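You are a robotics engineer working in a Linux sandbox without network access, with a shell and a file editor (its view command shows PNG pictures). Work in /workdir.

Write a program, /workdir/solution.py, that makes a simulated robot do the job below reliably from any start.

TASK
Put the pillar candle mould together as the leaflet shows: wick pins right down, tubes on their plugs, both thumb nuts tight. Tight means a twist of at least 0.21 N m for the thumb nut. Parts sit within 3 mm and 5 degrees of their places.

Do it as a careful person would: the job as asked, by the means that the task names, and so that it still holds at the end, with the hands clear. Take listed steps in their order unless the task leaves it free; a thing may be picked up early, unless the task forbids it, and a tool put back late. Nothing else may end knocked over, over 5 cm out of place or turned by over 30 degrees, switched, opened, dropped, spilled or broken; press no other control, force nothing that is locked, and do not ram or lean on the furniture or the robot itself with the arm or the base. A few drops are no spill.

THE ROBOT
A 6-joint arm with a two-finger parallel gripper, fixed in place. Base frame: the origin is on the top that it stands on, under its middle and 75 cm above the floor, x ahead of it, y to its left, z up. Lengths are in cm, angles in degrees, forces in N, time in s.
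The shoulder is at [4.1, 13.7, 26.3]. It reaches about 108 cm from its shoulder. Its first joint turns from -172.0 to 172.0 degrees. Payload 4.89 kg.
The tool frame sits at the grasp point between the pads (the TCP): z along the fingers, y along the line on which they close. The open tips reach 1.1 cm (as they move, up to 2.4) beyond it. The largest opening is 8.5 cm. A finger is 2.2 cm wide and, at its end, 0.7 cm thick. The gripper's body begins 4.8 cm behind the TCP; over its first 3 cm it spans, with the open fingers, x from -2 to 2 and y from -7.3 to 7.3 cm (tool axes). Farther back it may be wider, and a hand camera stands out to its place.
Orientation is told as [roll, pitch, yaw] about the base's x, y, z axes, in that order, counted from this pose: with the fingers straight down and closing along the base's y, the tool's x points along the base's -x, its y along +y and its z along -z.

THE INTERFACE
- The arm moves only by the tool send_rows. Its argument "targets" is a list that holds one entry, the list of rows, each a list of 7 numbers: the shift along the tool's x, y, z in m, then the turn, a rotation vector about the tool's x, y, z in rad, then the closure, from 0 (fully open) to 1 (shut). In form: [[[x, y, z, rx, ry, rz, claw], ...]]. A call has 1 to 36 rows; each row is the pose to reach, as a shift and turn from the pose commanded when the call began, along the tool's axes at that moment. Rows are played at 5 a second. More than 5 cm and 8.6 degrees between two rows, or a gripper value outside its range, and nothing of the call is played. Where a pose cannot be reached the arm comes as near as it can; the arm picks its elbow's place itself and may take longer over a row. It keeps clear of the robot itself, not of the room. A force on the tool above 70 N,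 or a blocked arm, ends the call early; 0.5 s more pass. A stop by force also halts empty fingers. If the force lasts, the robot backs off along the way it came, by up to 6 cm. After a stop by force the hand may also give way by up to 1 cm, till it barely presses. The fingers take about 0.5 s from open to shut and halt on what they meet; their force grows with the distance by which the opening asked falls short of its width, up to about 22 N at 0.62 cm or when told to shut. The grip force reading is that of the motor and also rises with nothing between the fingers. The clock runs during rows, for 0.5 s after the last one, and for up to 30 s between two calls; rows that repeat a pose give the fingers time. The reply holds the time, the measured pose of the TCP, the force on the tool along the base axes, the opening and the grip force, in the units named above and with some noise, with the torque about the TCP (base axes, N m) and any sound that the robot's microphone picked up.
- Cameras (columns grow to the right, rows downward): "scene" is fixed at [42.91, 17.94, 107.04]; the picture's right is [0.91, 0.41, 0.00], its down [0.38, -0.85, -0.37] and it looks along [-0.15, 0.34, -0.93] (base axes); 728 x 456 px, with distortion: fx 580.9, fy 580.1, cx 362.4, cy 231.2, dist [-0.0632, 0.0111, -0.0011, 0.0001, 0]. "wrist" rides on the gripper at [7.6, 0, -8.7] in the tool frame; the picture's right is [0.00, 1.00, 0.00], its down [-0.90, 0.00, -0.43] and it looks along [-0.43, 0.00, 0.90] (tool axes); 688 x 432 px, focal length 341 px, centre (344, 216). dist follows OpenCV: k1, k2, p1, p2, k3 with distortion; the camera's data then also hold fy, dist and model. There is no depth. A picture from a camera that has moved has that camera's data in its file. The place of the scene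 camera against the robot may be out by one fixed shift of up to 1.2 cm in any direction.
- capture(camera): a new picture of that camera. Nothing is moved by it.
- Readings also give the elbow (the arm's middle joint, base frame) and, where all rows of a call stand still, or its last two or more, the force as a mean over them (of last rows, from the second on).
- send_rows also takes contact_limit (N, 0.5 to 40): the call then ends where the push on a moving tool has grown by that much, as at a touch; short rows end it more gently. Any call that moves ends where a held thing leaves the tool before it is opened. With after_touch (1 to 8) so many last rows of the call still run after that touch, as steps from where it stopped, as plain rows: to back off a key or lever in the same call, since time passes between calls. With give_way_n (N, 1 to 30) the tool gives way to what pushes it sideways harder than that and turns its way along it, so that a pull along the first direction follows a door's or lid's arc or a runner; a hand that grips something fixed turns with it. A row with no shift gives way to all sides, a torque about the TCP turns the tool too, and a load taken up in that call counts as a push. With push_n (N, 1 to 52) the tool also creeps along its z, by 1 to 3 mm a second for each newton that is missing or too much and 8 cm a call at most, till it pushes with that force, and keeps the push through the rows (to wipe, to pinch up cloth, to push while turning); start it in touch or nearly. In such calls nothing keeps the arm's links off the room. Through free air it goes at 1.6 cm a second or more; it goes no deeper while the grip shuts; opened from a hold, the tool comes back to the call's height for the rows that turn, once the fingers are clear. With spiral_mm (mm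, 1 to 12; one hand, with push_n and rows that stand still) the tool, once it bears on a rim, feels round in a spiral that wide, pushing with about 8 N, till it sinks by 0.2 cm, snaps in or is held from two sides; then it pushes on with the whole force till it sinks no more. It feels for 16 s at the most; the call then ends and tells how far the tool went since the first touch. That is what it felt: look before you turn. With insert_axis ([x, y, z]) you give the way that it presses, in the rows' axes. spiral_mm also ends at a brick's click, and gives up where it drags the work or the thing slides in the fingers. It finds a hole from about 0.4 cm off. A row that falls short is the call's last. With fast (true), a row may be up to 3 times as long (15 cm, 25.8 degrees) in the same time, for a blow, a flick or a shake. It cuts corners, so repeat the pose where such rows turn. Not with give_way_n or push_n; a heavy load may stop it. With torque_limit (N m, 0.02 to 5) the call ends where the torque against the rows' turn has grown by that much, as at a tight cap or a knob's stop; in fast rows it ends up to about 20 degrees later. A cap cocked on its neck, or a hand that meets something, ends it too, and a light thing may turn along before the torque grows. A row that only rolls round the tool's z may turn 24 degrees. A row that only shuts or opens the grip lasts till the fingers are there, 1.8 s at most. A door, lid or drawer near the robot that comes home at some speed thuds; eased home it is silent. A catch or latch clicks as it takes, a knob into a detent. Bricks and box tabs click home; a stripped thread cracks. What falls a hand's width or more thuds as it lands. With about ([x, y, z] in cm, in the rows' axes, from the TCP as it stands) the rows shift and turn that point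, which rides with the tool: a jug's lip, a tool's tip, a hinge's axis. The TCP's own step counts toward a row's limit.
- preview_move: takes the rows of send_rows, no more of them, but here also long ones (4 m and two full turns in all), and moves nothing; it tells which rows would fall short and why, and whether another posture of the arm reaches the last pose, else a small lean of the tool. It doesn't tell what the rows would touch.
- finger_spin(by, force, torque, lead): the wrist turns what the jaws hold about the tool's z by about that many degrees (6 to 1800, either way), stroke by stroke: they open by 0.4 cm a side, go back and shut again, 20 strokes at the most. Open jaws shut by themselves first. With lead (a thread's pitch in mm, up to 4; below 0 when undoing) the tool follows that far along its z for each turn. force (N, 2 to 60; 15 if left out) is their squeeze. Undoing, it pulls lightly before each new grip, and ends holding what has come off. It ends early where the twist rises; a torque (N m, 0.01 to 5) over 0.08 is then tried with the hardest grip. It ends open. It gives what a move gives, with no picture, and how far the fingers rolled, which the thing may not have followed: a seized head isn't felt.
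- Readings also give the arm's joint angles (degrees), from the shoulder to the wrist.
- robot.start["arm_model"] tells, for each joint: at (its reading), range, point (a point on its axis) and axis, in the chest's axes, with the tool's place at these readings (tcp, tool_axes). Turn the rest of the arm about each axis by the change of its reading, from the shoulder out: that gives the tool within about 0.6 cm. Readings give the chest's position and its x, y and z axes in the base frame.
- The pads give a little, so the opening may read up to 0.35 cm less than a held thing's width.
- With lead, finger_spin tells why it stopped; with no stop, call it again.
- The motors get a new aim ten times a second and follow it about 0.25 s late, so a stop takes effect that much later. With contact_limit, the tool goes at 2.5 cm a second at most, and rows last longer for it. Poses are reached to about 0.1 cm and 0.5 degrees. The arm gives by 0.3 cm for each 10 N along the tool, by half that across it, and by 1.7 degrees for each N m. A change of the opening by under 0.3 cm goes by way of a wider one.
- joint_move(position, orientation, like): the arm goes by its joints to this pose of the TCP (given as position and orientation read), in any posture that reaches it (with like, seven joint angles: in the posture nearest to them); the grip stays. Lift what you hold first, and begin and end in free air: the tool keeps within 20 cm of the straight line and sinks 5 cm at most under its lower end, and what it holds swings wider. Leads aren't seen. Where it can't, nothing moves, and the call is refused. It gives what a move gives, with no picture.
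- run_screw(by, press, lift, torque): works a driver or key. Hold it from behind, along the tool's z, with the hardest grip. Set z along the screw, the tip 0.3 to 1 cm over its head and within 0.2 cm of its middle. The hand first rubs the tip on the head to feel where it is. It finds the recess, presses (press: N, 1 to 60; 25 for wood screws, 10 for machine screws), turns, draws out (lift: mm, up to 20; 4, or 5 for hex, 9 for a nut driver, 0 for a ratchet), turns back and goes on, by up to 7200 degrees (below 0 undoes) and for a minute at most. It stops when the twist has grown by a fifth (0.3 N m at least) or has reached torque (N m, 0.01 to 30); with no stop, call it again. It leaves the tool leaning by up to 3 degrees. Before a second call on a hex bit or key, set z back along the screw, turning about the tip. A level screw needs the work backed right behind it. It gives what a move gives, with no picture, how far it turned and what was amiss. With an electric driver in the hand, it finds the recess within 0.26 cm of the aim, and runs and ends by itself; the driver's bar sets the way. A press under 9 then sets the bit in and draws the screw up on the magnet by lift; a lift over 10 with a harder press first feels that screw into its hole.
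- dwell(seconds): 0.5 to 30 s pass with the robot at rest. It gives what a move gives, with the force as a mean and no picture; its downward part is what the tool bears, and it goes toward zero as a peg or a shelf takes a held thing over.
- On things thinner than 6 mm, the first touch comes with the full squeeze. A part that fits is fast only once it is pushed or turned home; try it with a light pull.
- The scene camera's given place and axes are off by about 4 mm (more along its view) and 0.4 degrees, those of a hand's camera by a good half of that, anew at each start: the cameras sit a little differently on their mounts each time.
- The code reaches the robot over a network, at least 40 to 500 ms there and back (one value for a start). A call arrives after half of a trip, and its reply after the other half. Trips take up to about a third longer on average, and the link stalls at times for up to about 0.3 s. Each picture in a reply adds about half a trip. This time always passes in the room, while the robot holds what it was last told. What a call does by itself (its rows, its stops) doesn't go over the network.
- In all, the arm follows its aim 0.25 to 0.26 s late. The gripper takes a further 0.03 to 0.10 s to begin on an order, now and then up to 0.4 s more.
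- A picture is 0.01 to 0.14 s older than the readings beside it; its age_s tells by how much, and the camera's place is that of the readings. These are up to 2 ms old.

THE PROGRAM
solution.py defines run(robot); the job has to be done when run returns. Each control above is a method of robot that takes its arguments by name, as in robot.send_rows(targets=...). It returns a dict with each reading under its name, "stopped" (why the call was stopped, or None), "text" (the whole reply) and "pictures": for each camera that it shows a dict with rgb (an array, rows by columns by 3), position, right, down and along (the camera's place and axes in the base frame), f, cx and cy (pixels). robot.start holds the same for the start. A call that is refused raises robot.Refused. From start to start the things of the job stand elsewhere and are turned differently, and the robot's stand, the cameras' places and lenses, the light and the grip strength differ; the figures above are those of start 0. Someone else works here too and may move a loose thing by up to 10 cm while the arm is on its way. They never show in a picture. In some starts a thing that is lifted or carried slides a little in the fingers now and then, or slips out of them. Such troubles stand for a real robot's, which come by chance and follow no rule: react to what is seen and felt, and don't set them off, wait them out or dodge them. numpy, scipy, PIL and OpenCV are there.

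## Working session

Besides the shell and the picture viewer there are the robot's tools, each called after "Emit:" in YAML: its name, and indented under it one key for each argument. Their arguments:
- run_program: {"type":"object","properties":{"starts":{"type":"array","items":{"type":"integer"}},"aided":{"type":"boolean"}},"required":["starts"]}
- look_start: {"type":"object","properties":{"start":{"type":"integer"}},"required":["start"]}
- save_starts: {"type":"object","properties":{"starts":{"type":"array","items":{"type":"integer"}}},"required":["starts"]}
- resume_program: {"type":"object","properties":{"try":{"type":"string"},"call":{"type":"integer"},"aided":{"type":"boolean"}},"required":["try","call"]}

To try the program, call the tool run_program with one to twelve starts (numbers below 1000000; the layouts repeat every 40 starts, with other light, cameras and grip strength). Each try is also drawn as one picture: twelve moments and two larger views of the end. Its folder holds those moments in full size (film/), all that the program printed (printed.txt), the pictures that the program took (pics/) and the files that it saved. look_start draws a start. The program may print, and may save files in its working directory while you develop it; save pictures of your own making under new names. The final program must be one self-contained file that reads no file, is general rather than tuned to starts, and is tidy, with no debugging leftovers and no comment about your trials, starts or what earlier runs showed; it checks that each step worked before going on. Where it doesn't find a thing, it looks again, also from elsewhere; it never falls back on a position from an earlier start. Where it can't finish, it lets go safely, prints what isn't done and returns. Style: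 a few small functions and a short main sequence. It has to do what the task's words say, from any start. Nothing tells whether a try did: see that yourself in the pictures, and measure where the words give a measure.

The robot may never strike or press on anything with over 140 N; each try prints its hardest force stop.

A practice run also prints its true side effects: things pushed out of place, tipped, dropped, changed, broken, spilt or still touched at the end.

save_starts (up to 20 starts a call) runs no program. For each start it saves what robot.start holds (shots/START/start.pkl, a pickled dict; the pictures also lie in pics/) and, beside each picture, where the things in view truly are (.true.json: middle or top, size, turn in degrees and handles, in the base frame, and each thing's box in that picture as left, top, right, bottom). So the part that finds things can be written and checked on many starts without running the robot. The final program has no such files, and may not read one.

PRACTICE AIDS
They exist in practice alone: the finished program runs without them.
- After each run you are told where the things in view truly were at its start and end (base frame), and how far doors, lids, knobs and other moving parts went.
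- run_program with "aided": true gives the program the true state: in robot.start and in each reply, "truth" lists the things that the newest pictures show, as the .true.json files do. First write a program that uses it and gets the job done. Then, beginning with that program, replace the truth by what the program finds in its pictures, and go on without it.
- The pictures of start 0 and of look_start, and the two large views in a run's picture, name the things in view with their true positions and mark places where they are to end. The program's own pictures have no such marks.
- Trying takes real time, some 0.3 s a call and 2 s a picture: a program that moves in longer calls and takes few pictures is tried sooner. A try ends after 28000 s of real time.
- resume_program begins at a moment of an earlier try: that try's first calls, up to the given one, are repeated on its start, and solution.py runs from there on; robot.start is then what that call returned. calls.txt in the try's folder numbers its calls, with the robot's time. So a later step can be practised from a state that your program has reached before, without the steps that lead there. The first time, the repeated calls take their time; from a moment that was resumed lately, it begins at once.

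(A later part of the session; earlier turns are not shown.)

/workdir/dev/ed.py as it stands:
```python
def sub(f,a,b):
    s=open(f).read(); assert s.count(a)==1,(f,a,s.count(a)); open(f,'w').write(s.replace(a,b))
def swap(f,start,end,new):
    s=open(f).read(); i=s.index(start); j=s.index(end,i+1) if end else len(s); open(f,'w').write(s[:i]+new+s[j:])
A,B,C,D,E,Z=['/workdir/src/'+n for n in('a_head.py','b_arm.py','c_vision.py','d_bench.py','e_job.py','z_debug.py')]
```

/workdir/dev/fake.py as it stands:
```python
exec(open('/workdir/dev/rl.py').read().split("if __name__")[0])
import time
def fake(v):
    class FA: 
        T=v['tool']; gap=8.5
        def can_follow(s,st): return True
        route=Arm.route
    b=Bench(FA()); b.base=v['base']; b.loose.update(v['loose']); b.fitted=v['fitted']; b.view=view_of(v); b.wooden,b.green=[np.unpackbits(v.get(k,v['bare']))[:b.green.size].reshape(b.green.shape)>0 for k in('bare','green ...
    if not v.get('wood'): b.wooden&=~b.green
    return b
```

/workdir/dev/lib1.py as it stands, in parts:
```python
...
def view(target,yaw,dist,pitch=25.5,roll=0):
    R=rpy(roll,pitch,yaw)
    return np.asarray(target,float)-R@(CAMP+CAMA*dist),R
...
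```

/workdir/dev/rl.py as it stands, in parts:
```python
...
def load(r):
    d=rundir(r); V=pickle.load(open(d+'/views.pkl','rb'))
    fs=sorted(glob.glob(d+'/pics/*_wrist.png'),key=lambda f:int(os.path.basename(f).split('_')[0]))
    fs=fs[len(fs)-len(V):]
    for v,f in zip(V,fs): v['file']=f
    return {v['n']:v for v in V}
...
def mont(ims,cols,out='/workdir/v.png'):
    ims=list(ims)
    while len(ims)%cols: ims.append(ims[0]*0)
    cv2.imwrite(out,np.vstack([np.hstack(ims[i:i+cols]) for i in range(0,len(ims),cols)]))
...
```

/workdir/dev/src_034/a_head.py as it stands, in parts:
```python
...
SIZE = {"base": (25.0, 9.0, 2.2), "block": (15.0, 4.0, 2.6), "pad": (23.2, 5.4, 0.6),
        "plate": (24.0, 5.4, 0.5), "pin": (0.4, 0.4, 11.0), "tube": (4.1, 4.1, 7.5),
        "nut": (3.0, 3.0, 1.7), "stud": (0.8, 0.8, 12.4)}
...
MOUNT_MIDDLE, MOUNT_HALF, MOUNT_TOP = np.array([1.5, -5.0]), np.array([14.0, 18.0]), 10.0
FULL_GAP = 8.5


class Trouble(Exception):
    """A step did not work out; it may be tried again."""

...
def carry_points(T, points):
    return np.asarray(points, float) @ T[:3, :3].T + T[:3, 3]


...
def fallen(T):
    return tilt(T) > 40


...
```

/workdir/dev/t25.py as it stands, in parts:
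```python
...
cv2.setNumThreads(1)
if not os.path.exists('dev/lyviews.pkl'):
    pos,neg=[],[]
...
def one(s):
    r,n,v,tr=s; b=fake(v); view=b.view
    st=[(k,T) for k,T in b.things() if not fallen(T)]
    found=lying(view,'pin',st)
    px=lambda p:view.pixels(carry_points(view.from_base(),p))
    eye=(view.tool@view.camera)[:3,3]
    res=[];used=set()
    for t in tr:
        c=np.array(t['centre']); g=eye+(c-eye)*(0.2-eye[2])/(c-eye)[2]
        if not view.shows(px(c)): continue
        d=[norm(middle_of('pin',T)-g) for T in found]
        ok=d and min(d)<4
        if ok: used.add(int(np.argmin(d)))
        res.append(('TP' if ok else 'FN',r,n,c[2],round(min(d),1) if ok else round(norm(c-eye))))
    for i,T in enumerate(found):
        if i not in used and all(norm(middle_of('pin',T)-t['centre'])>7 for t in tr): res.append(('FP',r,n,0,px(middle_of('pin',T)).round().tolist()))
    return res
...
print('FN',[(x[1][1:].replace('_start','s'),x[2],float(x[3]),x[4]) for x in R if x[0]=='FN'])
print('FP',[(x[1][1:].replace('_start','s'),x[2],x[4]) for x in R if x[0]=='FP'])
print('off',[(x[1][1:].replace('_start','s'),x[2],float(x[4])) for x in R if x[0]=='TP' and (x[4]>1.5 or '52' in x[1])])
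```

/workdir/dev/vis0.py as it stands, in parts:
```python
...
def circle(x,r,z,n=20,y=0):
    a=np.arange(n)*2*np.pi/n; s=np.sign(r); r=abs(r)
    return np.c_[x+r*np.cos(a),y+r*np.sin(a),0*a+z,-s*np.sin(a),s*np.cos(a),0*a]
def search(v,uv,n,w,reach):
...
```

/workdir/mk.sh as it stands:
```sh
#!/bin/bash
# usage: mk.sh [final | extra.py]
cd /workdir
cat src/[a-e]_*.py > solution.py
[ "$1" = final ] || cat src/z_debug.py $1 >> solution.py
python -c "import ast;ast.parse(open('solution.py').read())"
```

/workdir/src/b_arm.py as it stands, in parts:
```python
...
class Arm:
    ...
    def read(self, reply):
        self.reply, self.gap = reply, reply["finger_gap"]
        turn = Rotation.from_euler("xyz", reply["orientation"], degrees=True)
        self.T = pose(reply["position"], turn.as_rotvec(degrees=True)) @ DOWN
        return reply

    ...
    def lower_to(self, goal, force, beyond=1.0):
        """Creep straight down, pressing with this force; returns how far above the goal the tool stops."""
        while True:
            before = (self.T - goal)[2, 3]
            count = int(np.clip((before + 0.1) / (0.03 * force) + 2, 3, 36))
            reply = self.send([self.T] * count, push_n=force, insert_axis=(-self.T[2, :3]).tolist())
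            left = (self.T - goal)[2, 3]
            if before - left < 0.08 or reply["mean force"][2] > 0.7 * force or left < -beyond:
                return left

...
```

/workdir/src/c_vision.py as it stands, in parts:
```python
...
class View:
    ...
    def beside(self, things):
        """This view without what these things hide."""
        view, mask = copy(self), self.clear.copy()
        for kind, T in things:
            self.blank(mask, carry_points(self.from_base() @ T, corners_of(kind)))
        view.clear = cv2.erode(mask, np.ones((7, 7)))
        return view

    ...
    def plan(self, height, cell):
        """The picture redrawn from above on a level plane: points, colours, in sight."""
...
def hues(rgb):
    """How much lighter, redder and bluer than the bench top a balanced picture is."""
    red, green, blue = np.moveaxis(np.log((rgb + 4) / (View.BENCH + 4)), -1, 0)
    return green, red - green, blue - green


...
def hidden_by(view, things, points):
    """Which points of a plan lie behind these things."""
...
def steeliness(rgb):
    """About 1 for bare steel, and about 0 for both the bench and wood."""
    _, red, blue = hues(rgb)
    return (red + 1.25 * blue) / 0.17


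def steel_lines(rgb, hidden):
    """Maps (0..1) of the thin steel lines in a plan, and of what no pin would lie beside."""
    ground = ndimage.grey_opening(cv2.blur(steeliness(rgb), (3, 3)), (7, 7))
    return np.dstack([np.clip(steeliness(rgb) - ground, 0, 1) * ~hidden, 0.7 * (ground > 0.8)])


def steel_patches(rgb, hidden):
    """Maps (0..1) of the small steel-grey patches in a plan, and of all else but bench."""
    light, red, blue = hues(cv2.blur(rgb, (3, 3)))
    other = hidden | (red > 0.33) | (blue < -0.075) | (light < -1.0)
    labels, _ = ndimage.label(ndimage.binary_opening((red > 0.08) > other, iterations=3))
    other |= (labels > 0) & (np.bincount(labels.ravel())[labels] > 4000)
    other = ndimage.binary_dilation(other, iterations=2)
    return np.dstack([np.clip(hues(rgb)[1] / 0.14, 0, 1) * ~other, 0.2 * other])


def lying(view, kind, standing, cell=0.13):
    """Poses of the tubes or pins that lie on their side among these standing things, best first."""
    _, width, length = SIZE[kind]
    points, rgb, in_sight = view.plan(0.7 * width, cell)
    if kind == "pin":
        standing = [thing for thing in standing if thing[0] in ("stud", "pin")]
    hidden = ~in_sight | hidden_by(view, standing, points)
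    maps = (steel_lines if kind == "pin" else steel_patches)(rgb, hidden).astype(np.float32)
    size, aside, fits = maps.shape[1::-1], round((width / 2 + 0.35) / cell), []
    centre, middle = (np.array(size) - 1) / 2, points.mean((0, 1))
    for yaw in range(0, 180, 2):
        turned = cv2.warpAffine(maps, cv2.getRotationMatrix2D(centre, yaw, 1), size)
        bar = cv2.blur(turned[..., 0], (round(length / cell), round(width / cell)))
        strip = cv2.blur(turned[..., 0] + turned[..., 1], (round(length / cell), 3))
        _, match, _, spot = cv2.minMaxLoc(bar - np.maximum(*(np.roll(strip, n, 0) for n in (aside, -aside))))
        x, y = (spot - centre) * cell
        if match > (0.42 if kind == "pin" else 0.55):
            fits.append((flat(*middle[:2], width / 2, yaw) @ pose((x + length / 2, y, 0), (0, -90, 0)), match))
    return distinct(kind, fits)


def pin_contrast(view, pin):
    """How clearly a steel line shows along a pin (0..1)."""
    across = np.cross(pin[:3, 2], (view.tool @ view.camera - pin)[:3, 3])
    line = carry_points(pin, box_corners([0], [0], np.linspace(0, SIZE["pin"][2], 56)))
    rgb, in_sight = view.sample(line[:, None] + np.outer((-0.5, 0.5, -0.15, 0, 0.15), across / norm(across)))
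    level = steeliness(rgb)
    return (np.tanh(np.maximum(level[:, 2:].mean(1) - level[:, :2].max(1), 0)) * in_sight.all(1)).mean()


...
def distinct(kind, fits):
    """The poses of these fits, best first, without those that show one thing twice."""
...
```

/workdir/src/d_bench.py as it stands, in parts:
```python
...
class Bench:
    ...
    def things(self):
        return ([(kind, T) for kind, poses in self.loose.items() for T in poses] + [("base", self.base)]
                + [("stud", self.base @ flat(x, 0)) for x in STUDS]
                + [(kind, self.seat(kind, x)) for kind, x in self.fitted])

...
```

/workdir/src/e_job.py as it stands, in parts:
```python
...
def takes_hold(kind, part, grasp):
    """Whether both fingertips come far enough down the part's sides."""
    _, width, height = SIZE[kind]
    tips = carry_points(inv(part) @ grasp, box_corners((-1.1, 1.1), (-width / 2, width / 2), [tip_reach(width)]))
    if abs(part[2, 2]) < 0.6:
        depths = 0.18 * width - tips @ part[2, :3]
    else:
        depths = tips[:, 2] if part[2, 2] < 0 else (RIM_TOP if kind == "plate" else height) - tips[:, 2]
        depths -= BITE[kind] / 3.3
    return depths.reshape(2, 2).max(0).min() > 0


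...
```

```bash
cd /workdir && python - <<'E'
import pickle
S=pickle.load(open('dev/lyviews.pkl','rb'))
S=[s for i,s in enumerate(S) if (s[0]!='026_start7' or s[1]<450) and (s[3] or i%2)]
print(len(S)); pickle.dump(S,open('dev/lyviews.pkl','wb'))
exec(open('dev/ed.py').read())
sub(B,'''            if before - left < 0.08 or reply["mean force"][2] > 0.7 * force or left < -beyond:
''','''            borne = reply["mean force"][2] > (0.7 if left > -0.3 else 0.35) * force
            if borne or before - left < 0.08 or left < -beyond:
''')
sub(C,'''    """About 1 for bare steel, and about 0 for both the bench and wood."""
    _, red, blue = hues(rgb)
    return (red + 1.25 * blue) / 0.17''','''    """About 1 for bare steel, and about 0 for the bench, wood, the pad and the plate."""
    _, red, blue = hues(rgb)
    return np.maximum(np.min([red + 1.25 * blue, 1.5 * red, (0.95 - red) / 3.5], axis=0) / 0.17, -0.2)''')
E
cat > dev/t26.py <<'E'
exec(open('/workdir/dev/fake.py').read())
ims=[]
for r,n in zip(sys.argv[1::2],sys.argv[2::2]):
    v=load(r)[int(n)]; b=fake(v); view=b.view
    st=[(k,T) for k,T in b.things() if not fallen(T) and k in('stud','pin')]
    points,rgb,s=view.plan(0.28,0.13)
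    maps=steel_lines(rgb,~s|hidden_by(view,st,points))
    c=np.unravel_index(np.argmin(norm(points-b.base[:3,3],axis=2)),s.shape)
    im=np.clip(rgb[...,::-1],0,255).astype('uint8').copy()
    for T in lying(view,'pin',st):
        e=((carry_points(T,[(0,0,0),(0,0,11)])-points[0,0])[:,:2]/0.13).round().astype(int)
        for p in e: cv2.circle(im,tuple(p.tolist()),3,(0,255,255),1)
    m=(np.dstack([maps[...,0],maps[...,0],np.clip(maps[...,0]+maps[...,1]*0.5,0,1)])*255).astype('uint8')
    crop=lambda a:cv2.getRectSubPix(a,(260,260),(float(c[1]),float(c[0])))
    ims.append(cv2.resize(np.vstack([crop(im),crop(m)]),None,fx=1.4,fy=1.4))
mont(ims,4)
E
python dev/t26.py 037_start52 93 037_start52 99 037_start52 144 037_start52 198
```

```text
420
```

View /workdir/v.png

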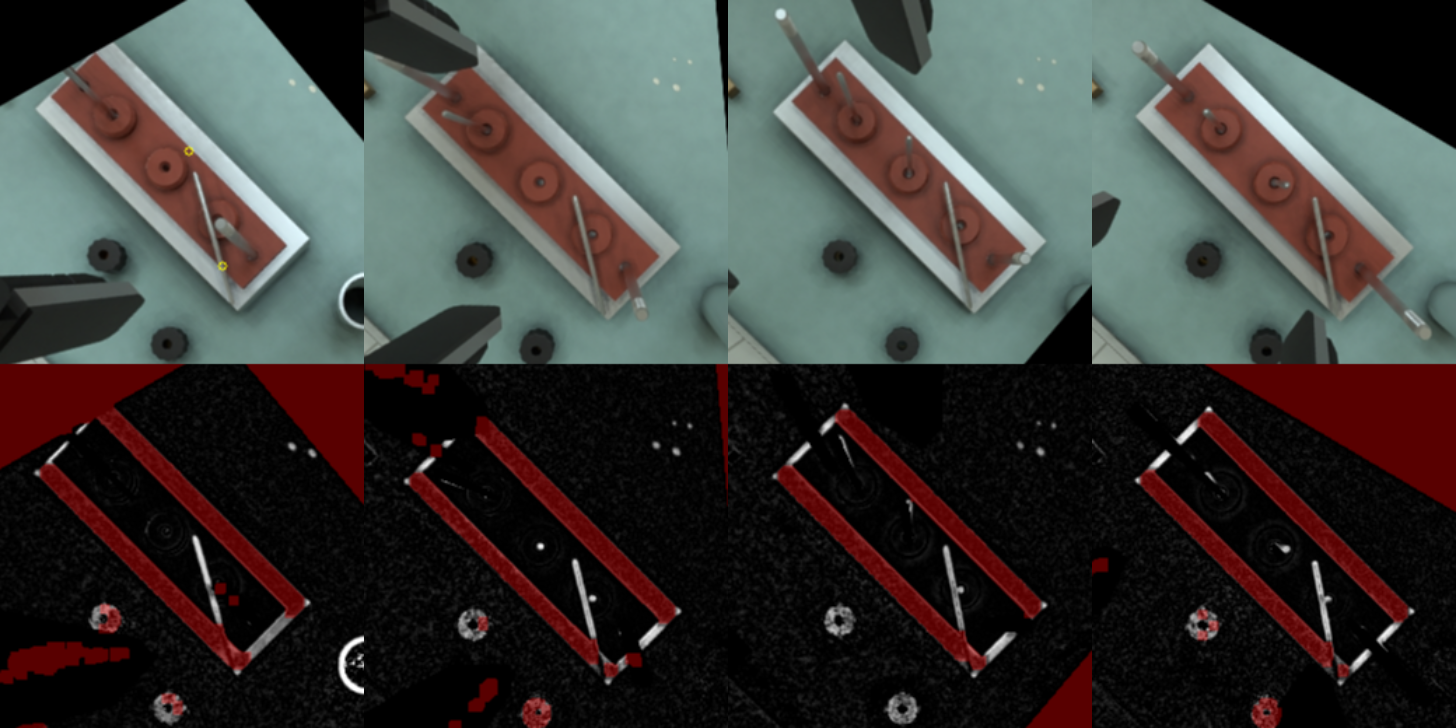

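```bash
cd /workdir && python - <<'E'
exec(open('dev/ed.py').read())
swap(C,'def steel_lines(','def steel_patches(','''def steel_lines(rgb, hidden):
    """Maps (0..1) of where a plan may show a thin steel line, and of what no pin would lie beside."""
    ground = ndimage.grey_opening(cv2.blur(steeliness(rgb), (3, 3)), (7, 7))
    lines = np.clip(steeliness(rgb) - ground, 0, 1) * ~hidden
    return np.dstack([np.where((ground > 0.7) & ~hidden, UNSURE, lines), lines * (ground < 0.7)])


''')
sub(C,'''    """Maps (0..1) of the small steel-grey patches in a plan, and of all else but bench."""''','''    """Maps (0..1) of the small steel-grey patches in a plan, and of what no tube would lie beside."""''')
sub(C,'''    return np.dstack([np.clip(hues(rgb)[1] / 0.14, 0, 1) * ~other, 0.2 * other])''','''    patches = np.clip(hues(rgb)[1] / 0.14, 0, 1) * ~other
    return np.dstack([patches, patches + 0.2 * other])''')
sub(C,'cv2.blur(turned[..., 0] + turned[..., 1], (round','cv2.blur(turned[..., 1], (round')
sub(C,'''    return (np.tanh(np.maximum(level[:, 2:].mean(1) - level[:, :2].max(1), 0)) * in_sight.all(1)).mean()''','''    line, ground = level[:, 2:].mean(1), level[:, :2].max(1)
    return (np.maximum(np.tanh(line - ground), UNSURE * (line > 0.7)) * in_sight.all(1)).mean()''')
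sub(A,'FULL_GAP = 8.5\n','''FULL_GAP = 8.5

# What a stretch of a pin counts for (0..1) where it cannot be told from steel behind it.
UNSURE = 0.2
''')
E
time python dev/t25.py
```

```text
420 Counter({('TP', np.False_): 133, ('TP', np.True_): 127, ('FN', np.True_): 6, ('FN', np.False_): 2, ('FP', False): 1})
FN [('28s20', 205, 0.2, 37), ('28s7', 171, 0.2, 32), ('37s52', 144, 3.6, 30), ('37s52', 153, 3.6, 38), ('37s52', 168, 3.6, 49), ('37s52', 180, 3.6, 49), ('37s52', 183, 3.6, 51), ('37s52', 189, 3.6, 40)]
FP [('26s12', 89, [421.0, 284.0])]
off [('26s7', 334, 1.8), ('26s7', 393, 2.2), ('28s20', 131, 2.6), ('34s76', 148, 1.6), ('37s52', 93, 1.2), ('37s52', 99, 0.5), ('37s52', 102, 0.5), ('37s52', 130, 0.7), ('37s52', 162, 0.8), ('37s52', 171, 0.6), ('37s52', 174, 1.1), ('37s52', 198, 0.5), ('37s52', 216, 0.6)]
real	1m38.118s
user	3m10.758s
sys	0m2.108s
```

```bash
cd /workdir && python dev/t26.py 026_start12 89 037_start52 153 037_start52 144 037_start52 189; sed -n '/#130 /,/#138 /p' runs/037_start52/log.txt | cut -c1-130
```

```text
  #130 look<look_at<watch_base taken
   insp base [-0.   -0.02  0.  ][ 0.    0.   -0.02] m0.99
* BAD pin #130
  #131 follow<travel<press_home 277.8 [19.0, 51.15, 16.97] [0.0, -0.1, -134.9] F [-0.2, 0.1, 1.1] Tq [0.03, 0.0, 0.03] gap 0.0 mF[
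  #132 feel<press_home<height_error 279.9 [18.89, 51.21, 14.62] [0.0, -0.1, -134.9] F [-0.6, 0.0, 0.4] Tq [0.01, 0.03, 0.02] gap 0
  #133 lower_to<press_home<height_error 282.0 [18.95, 51.23, 13.97] [0.0, 0.0, -134.9] F [-0.3, 0.0, 3.0] Tq [-0.02, -0.01, -0.03]
  #134 lower_to<press_home<height_error 283.3 [18.98, 51.22, 13.97] [0.0, 0.0, -134.9] F [-0.8, 0.2, 2.4] Tq [0.01, -0.02, 0.04] g
    TRUE pin [14.8, 46.9, 6.1] y 100.0 t 3 [0.6, 11.6]
* left -0.04
  #135 follow<press_home<height_error 284.6 [18.84, 51.21, 16.96] [0.0, 0.0, -135.4] F [-0.5, -0.4, -0.5] Tq [0.01, 0.02, -0.06] g
    TRUE pin [19.1, 51.1, 6.1] y 30.0 t 2 [0.6, 11.6]
* pressed -0.04
  #136 can_follow<best_option<aim_at every row is in reach
  #137 follow<travel<aim_at 289.6 [-11.54, 36.01, 22.08] [15.3, 15.0, -138.0] F [0.3, 0.9, -0.6] Tq [0.03, -0.02, -0.02] gap 8.52 
  #138 look<look_at<scan taken
```

View /workdir/v.png

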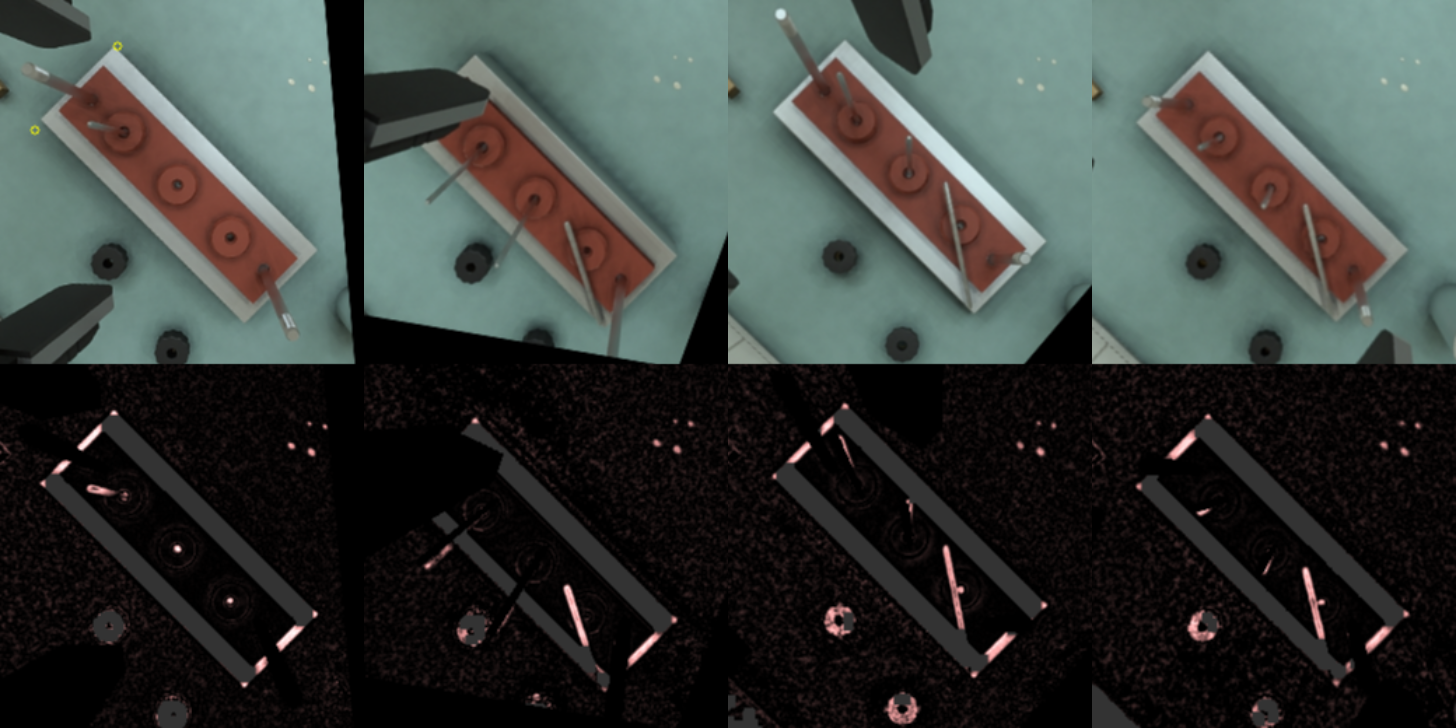

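```bash
cd /workdir && python - <<'E'
exec(open('dev/ed.py').read())
swap(C,'def steel_lines(','def steel_patches(','''def steel_lines(rgb, hidden):
    """Maps (0..1) of where a plan may show a thin steel line, and of what no pin would lie beside."""
    ground = ndimage.grey_opening(cv2.blur(steeliness(rgb), (3, 3)), (7, 7))
    hidden = hidden | (ground > 0.7)
    lines = np.clip(steeliness(rgb) - ground, 0, 1) * ~hidden
    return np.dstack([lines + UNSURE * hidden, lines])


''')
sub(C,'''    if kind == "pin":
        standing = [thing for thing in standing if thing[0] in ("stud", "pin")]
    hidden = ~in_sight | hidden_by(view, standing, points)
    maps = (steel_lines if kind == "pin" else steel_patches)(rgb, hidden).astype(np.float32)
''','''
    def behind(*kinds):
        return hidden_by(view, [thing for thing in standing if thing[0] in kinds], points)
    hidden = behind("stud", "pin") | behind("base") & ~behind("pad") if kind == "pin" else behind(*SIZE)
    maps = (steel_lines if kind == "pin" else steel_patches)(rgb, hidden | ~in_sight).astype(np.float32)
''')
sub(A,'where it cannot be told from steel behind it.','where it is hidden or cannot be told from steel behind it.')
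s=open('dev/t25.py').read()
s=s.replace("    found=lying(view,'pin',st)\n","    found=lying(view,'pin',st); sc={id(T):round(m,2) for T,m in FITS[-1]}\n")
s=s.replace("S=pickle.load(","FITS=[];_d=distinct\ndef distinct(k,f): FITS.append(f); return _d(k,f)\nimport inspect\nexec(re.search(r'def lying.*?\\n\\n\\n',open('src/c_vision.py').read(),re.S).group(0).replace('0.42','0.3').replace('0.38','0.3'))\nS=pickle.load(")
s=s.replace("round(min(d),1) if ok else round(norm(c-eye))))","round(min(d),1) if ok else round(norm(c-eye)),sc[id(found[np.argmin(d)])] if ok else 0))").replace(".round().tolist()))",".round().tolist(),sc[id(T)]))")
s=s[:s.index("print('FP'")]+"""print('FP',sorted([(x[5],x[1][1:].replace('_start','s'),x[2],x[4]) for x in R if x[0]=='FP'])[::-1][:25])
print('TP',sorted([(x[5],x[1][1:].replace('_start','s'),x[2]) for x in R if x[0]=='TP'])[:25])
print('off',[(x[1][1:].replace('_start','s'),x[2],float(x[4])) for x in R if x[0]=='TP' and x[4]>1.5])
"""
open('dev/t25.py','w').write(s)
E
python dev/t25.py
```

```text
420 Counter({('TP', np.False_): 135, ('TP', np.True_): 133, ('FP', False): 132})
FN []
FP [(0.41, '37s52', 174, [272.0, 426.0]), (0.41, '37s52', 162, [389.0, 334.0]), (0.41, '26s20', 197, [447.0, 316.0]), (0.4, '26s7', 390, [362.0, 384.0]), (0.4, '26s7', 301, [360.0, 385.0]), (0.39, '34s74', 124, [428.0, 273.0]), (0.39, '26s20', 114, [191.0, 90.0]), (0.38, '37s54', 123, [203.0, 83.0]), (0.38, '37s44', 124, [490.0, 94.0]), (0.38, '34s7', 148, [9.0, 182.0]), (0.38, '33s27', 124, [191.0, 95.0]), (0.38, '26s7', 420, [357.0, 350.0]), (0.38, '26s7', 239, [357.0, 351.0]), (0.37, '37s53', 121, [488.0, 89.0]), (0.37, '37s52', 168, [457.0, 433.0]), (0.37, '37s52', 144, [406.0, 331.0]), (0.37, '35s61', 195, [345.0, 389.0]), (0.37, '35s61', 177, [572.0, 253.0]),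 (0.37, '35s61', 126, [639.0, 175.0]), (0.37, '34s61', 253, [451.0, 303.0]), (0.37, '34s61', 174, [469.0, 274.0]), (0.37, '33s7', 120, [196.0, 89.0]), (0.37, '33s38', 114, [425.0, 280.0]), (0.37, '26s7', 349, [464.0, 259.0]), (0.37, '26s7', 331, [363.0, 346.0])]
TP [(0.34, '37s52', 183), (0.39, '37s52', 180), (0.41, '37s52', 144), (0.41, '37s52', 189), (0.42, '37s52', 168), (0.43, '37s52', 153), (0.44, '28s20', 205), (0.44, '37s52', 171), (0.46, '26s7', 154), (0.46, '28s7', 171), (0.46, '37s52', 130), (0.47, '26s7', 151), (0.47, '26s7', 157), (0.47, '37s52', 162), (0.47, '37s52', 198), (0.48, '26s7', 130), (0.49, '37s52', 99), (0.49, '37s52', 174), (0.49, '37s52', 216), (0.5, '28s7', 168), (0.5, '34s7', 93), (0.51, '37s52', 93), (0.51, '37s52', 102), (0.54, '34s61', 240), (0.56, '34s7', 121)]
off [('37s52', 168, 1.8)]
```

```bash
cd /workdir && sed -i 's/(0.42 if kind == "pin" else 0.55)/(0.43 if kind == "pin" else 0.55)/' src/c_vision.py && python dev/state.py 037_start52 135 "bench.fitted = STEPS[:3]; arm.claw = 0.0
fit_part(bench, *STEPS[3])" && ./mk.sh dev/x_state.py
```

```text
(no output)
```

Emit:
resume_program:
  try: "037_start52"
  call: 135
  aided: true

```text
start 52: the program ran to its end; ended at 716 s after 278 calls; force stops 0; side effects: none; picture: runs/038_start52/film.png
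truly, at the start (base frame, cm): red sealing pad middle [5.7, 34.5, 1.9], turned 139.0 degrees; blue pouring plate middle [-13.0, 25.2, 0.7], turned -1.0 degrees; wick pin middle [39.0, 80.8, 6.1], turned 31.0 degrees; mould tube middle [47.1, 52.4, 3.8], turned -48.0 degrees; wick pin middle [36.4, 85.1, 6.1], turned 31.0 degrees; mould tube middle [34.9, 74.6, 3.8], turned 77.0 degrees; wick pin middle [33.9, 89.4, 6.1], turned 31.0 degrees; mould tube middle [35.4, 62.6, 3.8], turned 22.0 degrees; thumb nut middle [12.6, 58.2, 0.9], turned -152.0 degrees; thumb nut middle [18.3, 66.1, 0.9], turned -1.0 degrees; leaflet middle [-2.5, 72.3, 13.3], turned 44.0 degrees; mould base middle [19.0, 51.2, 6.2], turned 45.0 degrees; pin block middle [36.3, 85.2, 1.3], turned 31.0 degrees; ivory pillar candle middle [16.1, 96.4, 3.4], turned 45.0 degrees
truly, at the end (base frame, cm): red sealing pad middle [18.9, 51.2, 2.9], turned -135.0 degrees; blue pouring plate middle [-13.0, 25.2, 0.7], turned -1.0 degrees; wick pin middle [14.8, 46.9, 6.1], turned 99.0 degrees; mould tube middle [47.1, 52.4, 3.8], turned -48.0 degrees; wick pin middle [23.1, 57.4, 3.6], turned 155.0 degrees; mould tube middle [34.9, 74.6, 3.8], turned 77.0 degrees; wick pin middle [18.7, 51.2, 6.1], turned 30.0 degrees; mould tube middle [35.4, 62.6, 3.8], turned 22.0 degrees; thumb nut middle [12.6, 58.2, 0.9], turned -152.0 degrees; thumb nut middle [18.3, 66.1, 0.9], turned -1.0 degrees; mould base middle [19.0, 51.2, 6.2], turned 45.0 degrees; leaflet middle [-2.5, 72.3, 13.3], turned 44.0 degrees; plate rest middle [2.7, 31.1, 0.6], turned 48.0 degrees; pin block middle [36.4, 85.3, 1.3], turned 31.0 degrees
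Trying again: the fingers met something on the way to the pin.
Trying again: the fingers met something on the way to the pin.
Trying again: the fingers met something on the way to the pin.
Trying again: the fingers met something on the way to the pin.
Trying again: the fingers met something on the way to the pin.
Trying again: the fingers met something on the way to the pin.
Trying again: the fingers met something on the way to the pin.
Trying again: the fingers met something on the way to the pin.
Trying again: the fingers met something on the way to the pin.
Trying again: the fingers met something on the way to the pin.
Trying again: the fingers met something on the way to the pin.
Trying again: the fingers met something on the way to the pin.
!! TROUBLE in pick the fingers met something on the way to the pin
!! TROUBLE in pick the fingers met something on the way to the pin
!! TROUBLE in pick the fingers met something on the way to the pin
!! TROUBLE in pick the fingers met something on the way to the pin
!! TROUBLE in pick the fingers met something on the way to the pin
!! TROUBLE in pick the fingers met something on the way to the pin
!! TROUBLE in pick the fingers met something on the way to the pin
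!! TROUBLE in pick the fingers met something on the way to the pin
!! TROUBLE in pick the fingers met something on the way to the pin
!! TROUBLE in pick the fingers met something on the way to the pin
!! TROUBLE in pick the fingers met something on the way to the pin
!! TROUBLE in pick the fingers met something on the way to the pin
!! ENDED the pin could not be fitted
```

```bash
cd /workdir && grep "grasp pin\|feel<pick" runs/038_start52/log.txt | cut -c1-170 | head -12; sed -n '/#10 /,/#30 /p' runs/038_start52/log.txt | grep -v "can_follow"| cut -c1-200;  python dev/rl.py 038_start52 2 1.0 $(grep "look<find_again\|look<range" runs/038_start52/log.txt | head -2 | awk '{print substr($1,2)}')
```

```text
   grasp pin (24.12 62.24 2.92 y-102.5 t79.8) held [ 5.47  0.   -6.88][  0. -45.   0.] room 10.5 clear -1.00 wrist 5.7
  #38 feel<pick<fetch 359.2 [22.35, 54.04, 6.11] [0.0, -34.9, 77.3] F [0.9, 0.3, 0.4] Tq [0.03, -0.02, -0.02] gap 1.62 stopped in row 12 TOUCH
   grasp pin (24.14 62.32 1.28 y-102.0 t67.3) held [-7.66  0.   -2.44][ 0. 83.  0.] room 10.9 clear -1.56 wrist 10.6
  #69 feel<pick<fetch 409.6 [23.66, 60.1, 5.43] [0.2, 29.7, 78.0] F [0.2, 0.0, 1.2] Tq [0.0, 0.0, -0.02] gap 1.62 stopped in row 11 TOUCH
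   grasp pin (24.20 62.47 1.51 y-102.4 t70.6) held [-6.95  0.   -4.37][ 0. 69.  0.] room 10.8 clear -1.44 wrist 9.1
  #91 feel<pick<fetch 441.4 [23.68, 60.33, 5.36] [-0.3, 40.4, 77.5] F [-0.4, -0.1, 0.8] Tq [-0.01, 0.0, -0.01] gap 1.59 stopped in row 12 TOUCH
   grasp pin (24.09 61.68 2.85 y-103.0 t78.0) held [ 5.62  0.   -6.68][  0. -45.   0.] room 10.5 clear -0.88 wrist 6.0
  #110 feel<pick<fetch 471.4 [22.39, 53.74, 5.99] [0.3, -33.3, 76.9] F [-0.1, -0.6, 0.7] Tq [0.0, 0.01, 0.01] gap 1.55 stopped in row 13 TOUCH
   grasp pin (24.12 61.90 2.44 y-102.6 t75.3) held [ 5.05  0.   -7.07][  0. -38.   0.] room 10.4 clear -0.95 wrist 5.5
  #129 feel<pick<fetch 500.6 [22.37, 53.93, 6.1] [-0.2, -37.3, 77.3] F [0.1, -0.6, 0.8] Tq [0.01, -0.04, -0.03] gap 1.6 stopped in row 12 TOUCH
   grasp pin (24.26 62.43 2.30 y-102.9 t75.3) held [-7.89  0.   -1.8 ][ 0. 90.  0.] room 11.0 clear -1.01 wrist 10.4
  #154 feel<pick<fetch 536.0 [23.78, 59.92, 5.41] [0.0, 14.8, 77.2] F [-0.2, 0.9, 0.2] Tq [0.02, -0.04, -0.01] gap 1.66 stopped in row 13 TOUCH
  #10 look<look_at<scan taken
   saw nut(18.24 66.07 -0.00 y-0.0 t0.0) nut(12.61 58.14 -0.00 y0.0 t0.0)
  #12 follow<travel<aim_at 308.1 [49.62, 53.04, 23.19] [0.1, 15.1, -159.9] F [0.1, -1.0, 0.2] Tq [0.0, -0.01, 0.03] gap 8.51 mF[0.22, 0.26, -0.01]
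  #13 look<look_at<scan taken
   saw block(36.31 85.41 -0.00 y121.0 t0.0) tube(34.89 74.68 0.00 y-0.0 t0.0) tube(47.12 52.47 -0.00 y0.0 t0.0)
  #15 follow<travel<aim_at 313.3 [25.87, 77.96, 22.34] [-15.2, 14.9, -162.3] F [-0.5, 0.1, -0.4] Tq [0.0, 0.01, 0.02] gap 8.51 mF[0.01, 0.17, 0.1]
  #16 look<look_at<scan taken
   saw block(36.42 85.33 -0.00 y120.9 t0.0) tube(34.97 74.61 0.00 y-0.0 t0.0) tube(35.41 62.62 0.00 y-0.0 t0.0)
  #18 follow<travel<aim_at 318.9 [24.34, 33.23, 23.17] [-0.4, 14.9, -160.1] F [-0.1, -0.5, -0.1] Tq [0.0, -0.01, 0.03] gap 8.51 mF[-0.33, -0.34, 0.06]
  #19 look<look_at<scan taken
   saw nut(12.67 58.18 -0.00 y0.0 t0.0) nut(18.29 66.12 -0.00 y-0.0 t0.0)
  #21 follow<travel<aim_at 324.5 [-8.94, 45.13, 22.95] [0.3, 15.0, -160.0] F [0.4, 0.0, -0.2] Tq [-0.06, 0.04, 0.0] gap 8.51 mF[-0.26, 0.54, -0.3]
  #22 look<look_at<scan taken
   saw plate(-13.00 25.09 0.03 y178.3 t0.8)
  #24 follow<travel<aim_at 332.2 [61.44, 74.86, 22.57] [-15.3, 14.8, -161.7] F [-1.0, 0.6, -0.4] Tq [0.0, 0.0, -0.02] gap 8.51 mF[0.06, 0.19, -0.1]
  #25 look<look_at<scan taken
   saw block(36.25 85.40 -0.00 y120.7 t0.0)
  #27 follow<travel<aim_at 337.7 [20.2, 51.4, 23.0] [-0.1, 15.1, -159.9] F [0.7, -0.3, 0.2] Tq [-0.01, 0.0, 0.02] gap 8.51 mF[0.07, -0.13, 0.31]
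  #28 look<look_at<scan taken
   saw nut(12.65 58.16 -0.00 y0.0 t0.0) nut(18.28 66.07 -0.00 y-0.0 t0.0) pin(23.85 62.72 0.20 y78.0 t90.0)
  #30 follow<travel<aim_at 342.2 [20.28, 55.58, 12.95] [0.0, 24.9, -140.2] F [-0.1, 0.1, -0.6] Tq [-0.01, 0.04, 0.0] gap 8.51 mF[0.25, 0.07, 0.06]
```

View /workdir/v.png

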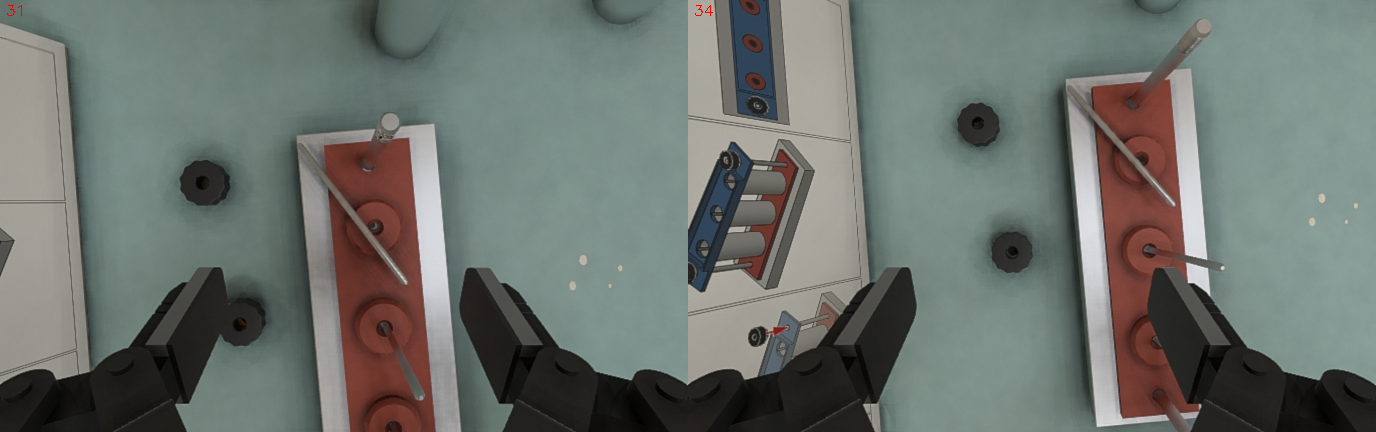

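```bash
cd /workdir && python - <<'E'
exec(open('dev/ed.py').read())
sub(E,'depths = 0.18 * width - tips @ part[2, :3]','depths = 0.18 * width - tips[:, :2] @ part[2, :2]')
E
./mk.sh dev/x_state.py
```

```text
(no output)
```

Emit:
resume_program:
  try: "037_start52"
  call: 135
  aided: true

```text
start 52: the program ran to its end; ended at 552 s after 141 calls; force stops 0; side effects: none; picture: runs/039_start52/film.png
truly, at the start (base frame, cm): red sealing pad middle [5.7, 34.5, 1.9], turned 139.0 degrees; blue pouring plate middle [-13.0, 25.2, 0.7], turned -1.0 degrees; wick pin middle [39.0, 80.8, 6.1], turned 31.0 degrees; mould tube middle [47.1, 52.4, 3.8], turned -48.0 degrees; wick pin middle [36.4, 85.1, 6.1], turned 31.0 degrees; mould tube middle [34.9, 74.6, 3.8], turned 77.0 degrees; wick pin middle [33.9, 89.4, 6.1], turned 31.0 degrees; mould tube middle [35.4, 62.6, 3.8], turned 22.0 degrees; thumb nut middle [12.6, 58.2, 0.9], turned -152.0 degrees; thumb nut middle [18.3, 66.1, 0.9], turned -1.0 degrees; leaflet middle [-2.5, 72.3, 13.3], turned 44.0 degrees; mould base middle [19.0, 51.2, 6.2], turned 45.0 degrees; pin block middle [36.3, 85.2, 1.3], turned 31.0 degrees; ivory pillar candle middle [16.1, 96.4, 3.4], turned 45.0 degrees
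truly, at the end (base frame, cm): red sealing pad middle [19.0, 51.2, 2.9], turned -135.0 degrees; blue pouring plate middle [-13.0, 25.2, 0.7], turned -1.0 degrees; wick pin middle [14.8, 46.9, 6.1], turned 99.0 degrees; mould tube middle [47.1, 52.4, 3.8], turned -48.0 degrees; wick pin middle [23.2, 55.4, 6.1], turned -45.0 degrees; mould tube middle [34.9, 74.6, 3.8], turned 77.0 degrees; wick pin middle [19.2, 51.1, 6.1], turned 30.0 degrees; mould tube middle [35.4, 62.6, 3.8], turned 22.0 degrees; thumb nut middle [12.6, 58.2, 0.9], turned -152.0 degrees; thumb nut middle [18.3, 66.1, 0.9], turned -1.0 degrees; mould base middle [19.0, 51.2, 6.2], turned 45.0 degrees; leaflet middle [-2.5, 72.3, 13.3], turned 44.0 degrees; plate rest middle [2.7, 31.1, 0.6], turned 48.0 degrees; pin block middle [36.4, 85.3, 1.3], turned 31.0 degrees; ivory pillar candle middle [16.1, 96.4, 3.4], turned 45.0 degrees
Trying again: the pin is not in the fingers.
Trying again: the fingers met something on the way to the pin.
Trying again: the fingers met something on the way to the pin.
!! TROUBLE in pick the pin is not in the fingers
!! TROUBLE in pick the fingers met something on the way to the pin
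!! TROUBLE in pick the fingers met something on the way to the pin
```

```bash
cd /workdir && grep "grasp pin\|<pick\|TROUBLE\|TRUE pin\|left\|laid" runs/039_start52/log.txt | cut -c1-170 | head -70
```

```text
    TRUE pin [14.8, 46.9, 6.1] y 100.0 t 3 [0.6, 11.6]
    TRUE pin [23.1, 57.5, 3.6] y 156.0 t 77 [2.1, 5.1]
    TRUE pin [19.1, 51.1, 6.1] y 30.0 t 2 [0.6, 11.6]
   grasp pin (24.15 62.17 2.49 y-102.9 t76.8) held [7.85 0.   0.43][  -0. -111.   -0.] room 1.4 clear 0.10 wrist 5.1
  #36 follow<pick<fetch 353.6 [18.92, 58.59, 16.93] [17.9, 12.9, 30.5] F [-0.2, 0.2, 0.0] Tq [0.02, 0.01, 0.0] gap 1.58 mF[0.14, 0.11, -0.17]
  #37 follow<pick<fetch 359.3 [22.37, 59.57, 10.83] [29.2, 5.1, -92.3] F [-0.1, -0.2, 0.1] Tq [-0.02, -0.02, -0.02] gap 1.58 mF[-0.05, 0.18, -0.48]
  #38 feel<pick<fetch 362.6 [22.35, 59.57, 5.57] [29.2, 5.1, -92.8] F [0.3, -0.8, -0.2] Tq [0.04, 0.0, -0.01] gap 1.58
  #39 settle<pick<fetch 363.7 [22.33, 59.59, 5.46] [29.2, 5.1, -92.8] F [-0.5, -0.5, 2.3] Tq [-0.02, 0.0, 0.03] gap 1.58
  #40 lower_to<pick<fetch 365.8 [22.3, 59.61, 5.42] [29.2, 5.1, -92.8] F [-0.8, 1.7, 2.0] Tq [-0.02, 0.0, -0.01] gap 1.58 mF[-0.21, 0.38, 2.21]
* left 0.21
  #41 shut_on<pick<fetch 368.0 [22.31, 59.57, 5.59] [29.3, 5.1, -92.9] F [-0.5, -0.5, 4.7] Tq [-0.07, -0.05, 0.0] gap 0.0 mF[-0.68, 0.1, 2.68]
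    TRUE pin [14.8, 46.9, 6.1] y 99.0 t 3 [0.6, 11.6]
    TRUE pin [23.2, 57.4, 3.6] y 153.0 t 77 [2.1, 5.1]
!! TROUBLE in pick the pin is not in the fingers
    TRUE pin [23.3, 57.4, 3.6] y 132.0 t 77 [2.2, 5.0]
   grasp pin (24.27 61.88 1.87 y-103.6 t72.3) held [ 7.78  0.   -0.28][  -0. -104.   -0.] room 0.4 clear -0.48 wrist 7.5
  #57 follow<pick<fetch 391.2 [22.74, 59.64, 10.5] [28.7, -5.5, -96.8] F [0.6, 0.7, -0.2] Tq [0.0, 0.03, 0.03] gap 1.62 mF[0.21, 0.18, -0.56]
  #58 feel<pick<fetch 394.6 [22.52, 59.25, 5.46] [28.6, -5.5, -96.8] F [-0.2, 1.2, 1.8] Tq [0.04, 0.01, -0.01] gap 1.62 stopped in row 13 TOUCH
!! TROUBLE in pick the fingers met something on the way to the pin
    TRUE pin [19.2, 51.1, 6.1] y 30.0 t 3 [0.6, 11.6]
   grasp pin (24.55 62.22 2.31 y-105.0 t75.5) held [7.79 0.   0.52][  -0. -111.   -0.] room 0.9 clear -0.04 wrist 5.7
  #73 follow<pick<fetch 415.6 [22.64, 59.82, 10.7] [29.0, 4.1, -94.8] F [0.5, -0.4, -0.1] Tq [0.0, -0.01, 0.01] gap 1.54 mF[-0.04, -0.1, 0.09]
  #74 feel<pick<fetch 419.0 [22.7, 59.65, 5.55] [29.0, 4.0, -94.8] F [-0.2, -0.1, 1.1] Tq [0.03, 0.0, -0.02] gap 1.54 stopped in row 13 TOUCH
!! TROUBLE in pick the fingers met something on the way to the pin
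   grasp pin (24.52 62.33 1.30 y-104.4 t67.5) held [-7.66  0.   -3.55][ 0. 69.  0.] room 1.2 clear -0.89 wrist 10.3
  #95 follow<pick<fetch 447.8 [22.76, 55.15, 10.8] [0.0, -1.2, -104.6] F [-0.1, -0.8, -0.9] Tq [-0.02, 0.01, -0.03] gap 1.52 mF[0.06, -0.25, -0.44]
  #96 feel<pick<fetch 451.0 [22.5, 55.01, 5.96] [0.0, -1.6, -104.2] F [-0.5, 0.3, 0.9] Tq [0.02, -0.01, 0.01] gap 1.52 stopped in row 13 TOUCH
  #97 lower_to<pick<fetch 452.3 [22.51, 55.01, 5.95] [0.0, -1.6, -104.3] F [-0.5, -1.1, 3.3] Tq [0.01, -0.05, 0.0] gap 1.52 mF[-0.64, -1.19, 2.21]
* left -0.02
  #98 shut_on<pick<fetch 454.2 [22.48, 54.98, 5.94] [0.0, -1.5, -104.2] F [-0.4, 0.3, 2.8] Tq [0.01, 0.05, 0.0] gap 0.36 mF[-0.78, -0.61, 3.13]
    TRUE pin [23.1, 57.5, 3.6] y 136.0 t 79 [2.3, 4.9]
  #99 follow<pick<fetch 455.7 [22.76, 55.01, 7.84] [0.1, -1.5, -104.3] F [0.8, 1.0, -0.9] Tq [0.03, 0.03, 0.01] gap 0.36 mF[0.19, -0.03, 0.17]
    TRUE pin [23.4, 57.5, 5.5] y 136.0 t 79 [4.2, 6.8]
  #100 look<see_in_hand<pick taken
    TRUE pin [30.8, 39.4, 5.4] y -151.0 t 101 [4.1, 6.7]
    TRUE pin [31.2, 39.4, 1.5] y -150.0 t 101 [0.2, 2.8]
    TRUE pin [31.2, 39.6, 0.2] y 180.0 t 90 [0.0, 0.4]
* laid pin #109
   grasp pin (31.11 45.15 0.20 y90.0 t90.0) held [-4.4  0.  -7.8][ 0. 45.  0.] room 5.5 clear 1.25 wrist 5.2
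  #117 follow<pick<fetch 491.4 [31.15, 36.32, 8.24] [0.0, 45.0, -89.8] F [0.2, 0.3, -0.5] Tq [-0.01, 0.0, 0.02] gap 1.61 mF[0.35, 0.05, -0.29]
  #118 feel<pick<fetch 494.6 [31.21, 36.64, 2.67] [-0.1, 45.0, -89.8] F [-0.1, 0.5, 0.1] Tq [0.01, 0.02, 0.05] gap 1.61
  #119 settle<pick<fetch 495.7 [31.12, 36.46, 2.6] [-0.1, 45.0, -89.9] F [0.1, 0.4, 0.4] Tq [0.01, -0.01, 0.03] gap 1.61
  #120 lower_to<pick<fetch 497.4 [31.12, 36.5, 2.48] [0.0, 45.1, -89.8] F [-0.7, 0.9, 1.4] Tq [0.07, 0.02, 0.01] gap 1.61 mF[-0.18, -0.04, 1.43]
* left -0.00
  #121 shut_on<pick<fetch 499.5 [31.12, 36.45, 2.47] [0.1, 45.4, -89.8] F [0.0, 0.0, 4.9] Tq [-0.01, 0.02, 0.03] gap 0.4 mF[-0.55, 0.28, 3.83]
    TRUE pin [31.1, 39.6, 0.2] y 179.0 t 90 [0.0, 0.4]
  #122 follow<pick<fetch 501.1 [31.05, 36.57, 5.51] [0.0, 44.9, -89.8] F [-0.2, -0.3, -0.4] Tq [-0.02, -0.03, -0.02] gap 0.4 mF[-0.12, 0.34, -0.21]
    TRUE pin [31.1, 39.7, 3.2] y 178.0 t 90 [2.9, 3.5]
  #123 look<see_in_hand<pick taken
    TRUE pin [27.3, 46.2, 22.8] y -135.0 t 39 [18.4, 27.2]
    TRUE pin [23.3, 55.5, 23.6] y -45.0 t 1 [18.1, 29.1]
    TRUE pin [23.2, 55.6, 9.4] y -45.0 t 1 [3.9, 14.9]
    TRUE pin [23.3, 55.5, 9.4] y -45.0 t 1 [3.9, 14.9]
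    TRUE pin [23.3, 55.6, 6.1] y -45.0 t 0 [0.6, 11.6]
* left -0.04
    TRUE pin [23.3, 55.4, 6.1] y -45.0 t 2 [0.6, 11.6]
    TRUE pin [23.3, 55.5, 6.1] y -45.0 t 2 [0.6, 11.6]
* left -0.06
    TRUE pin [23.2, 55.4, 6.1] y -45.0 t 2 [0.6, 11.6]
```

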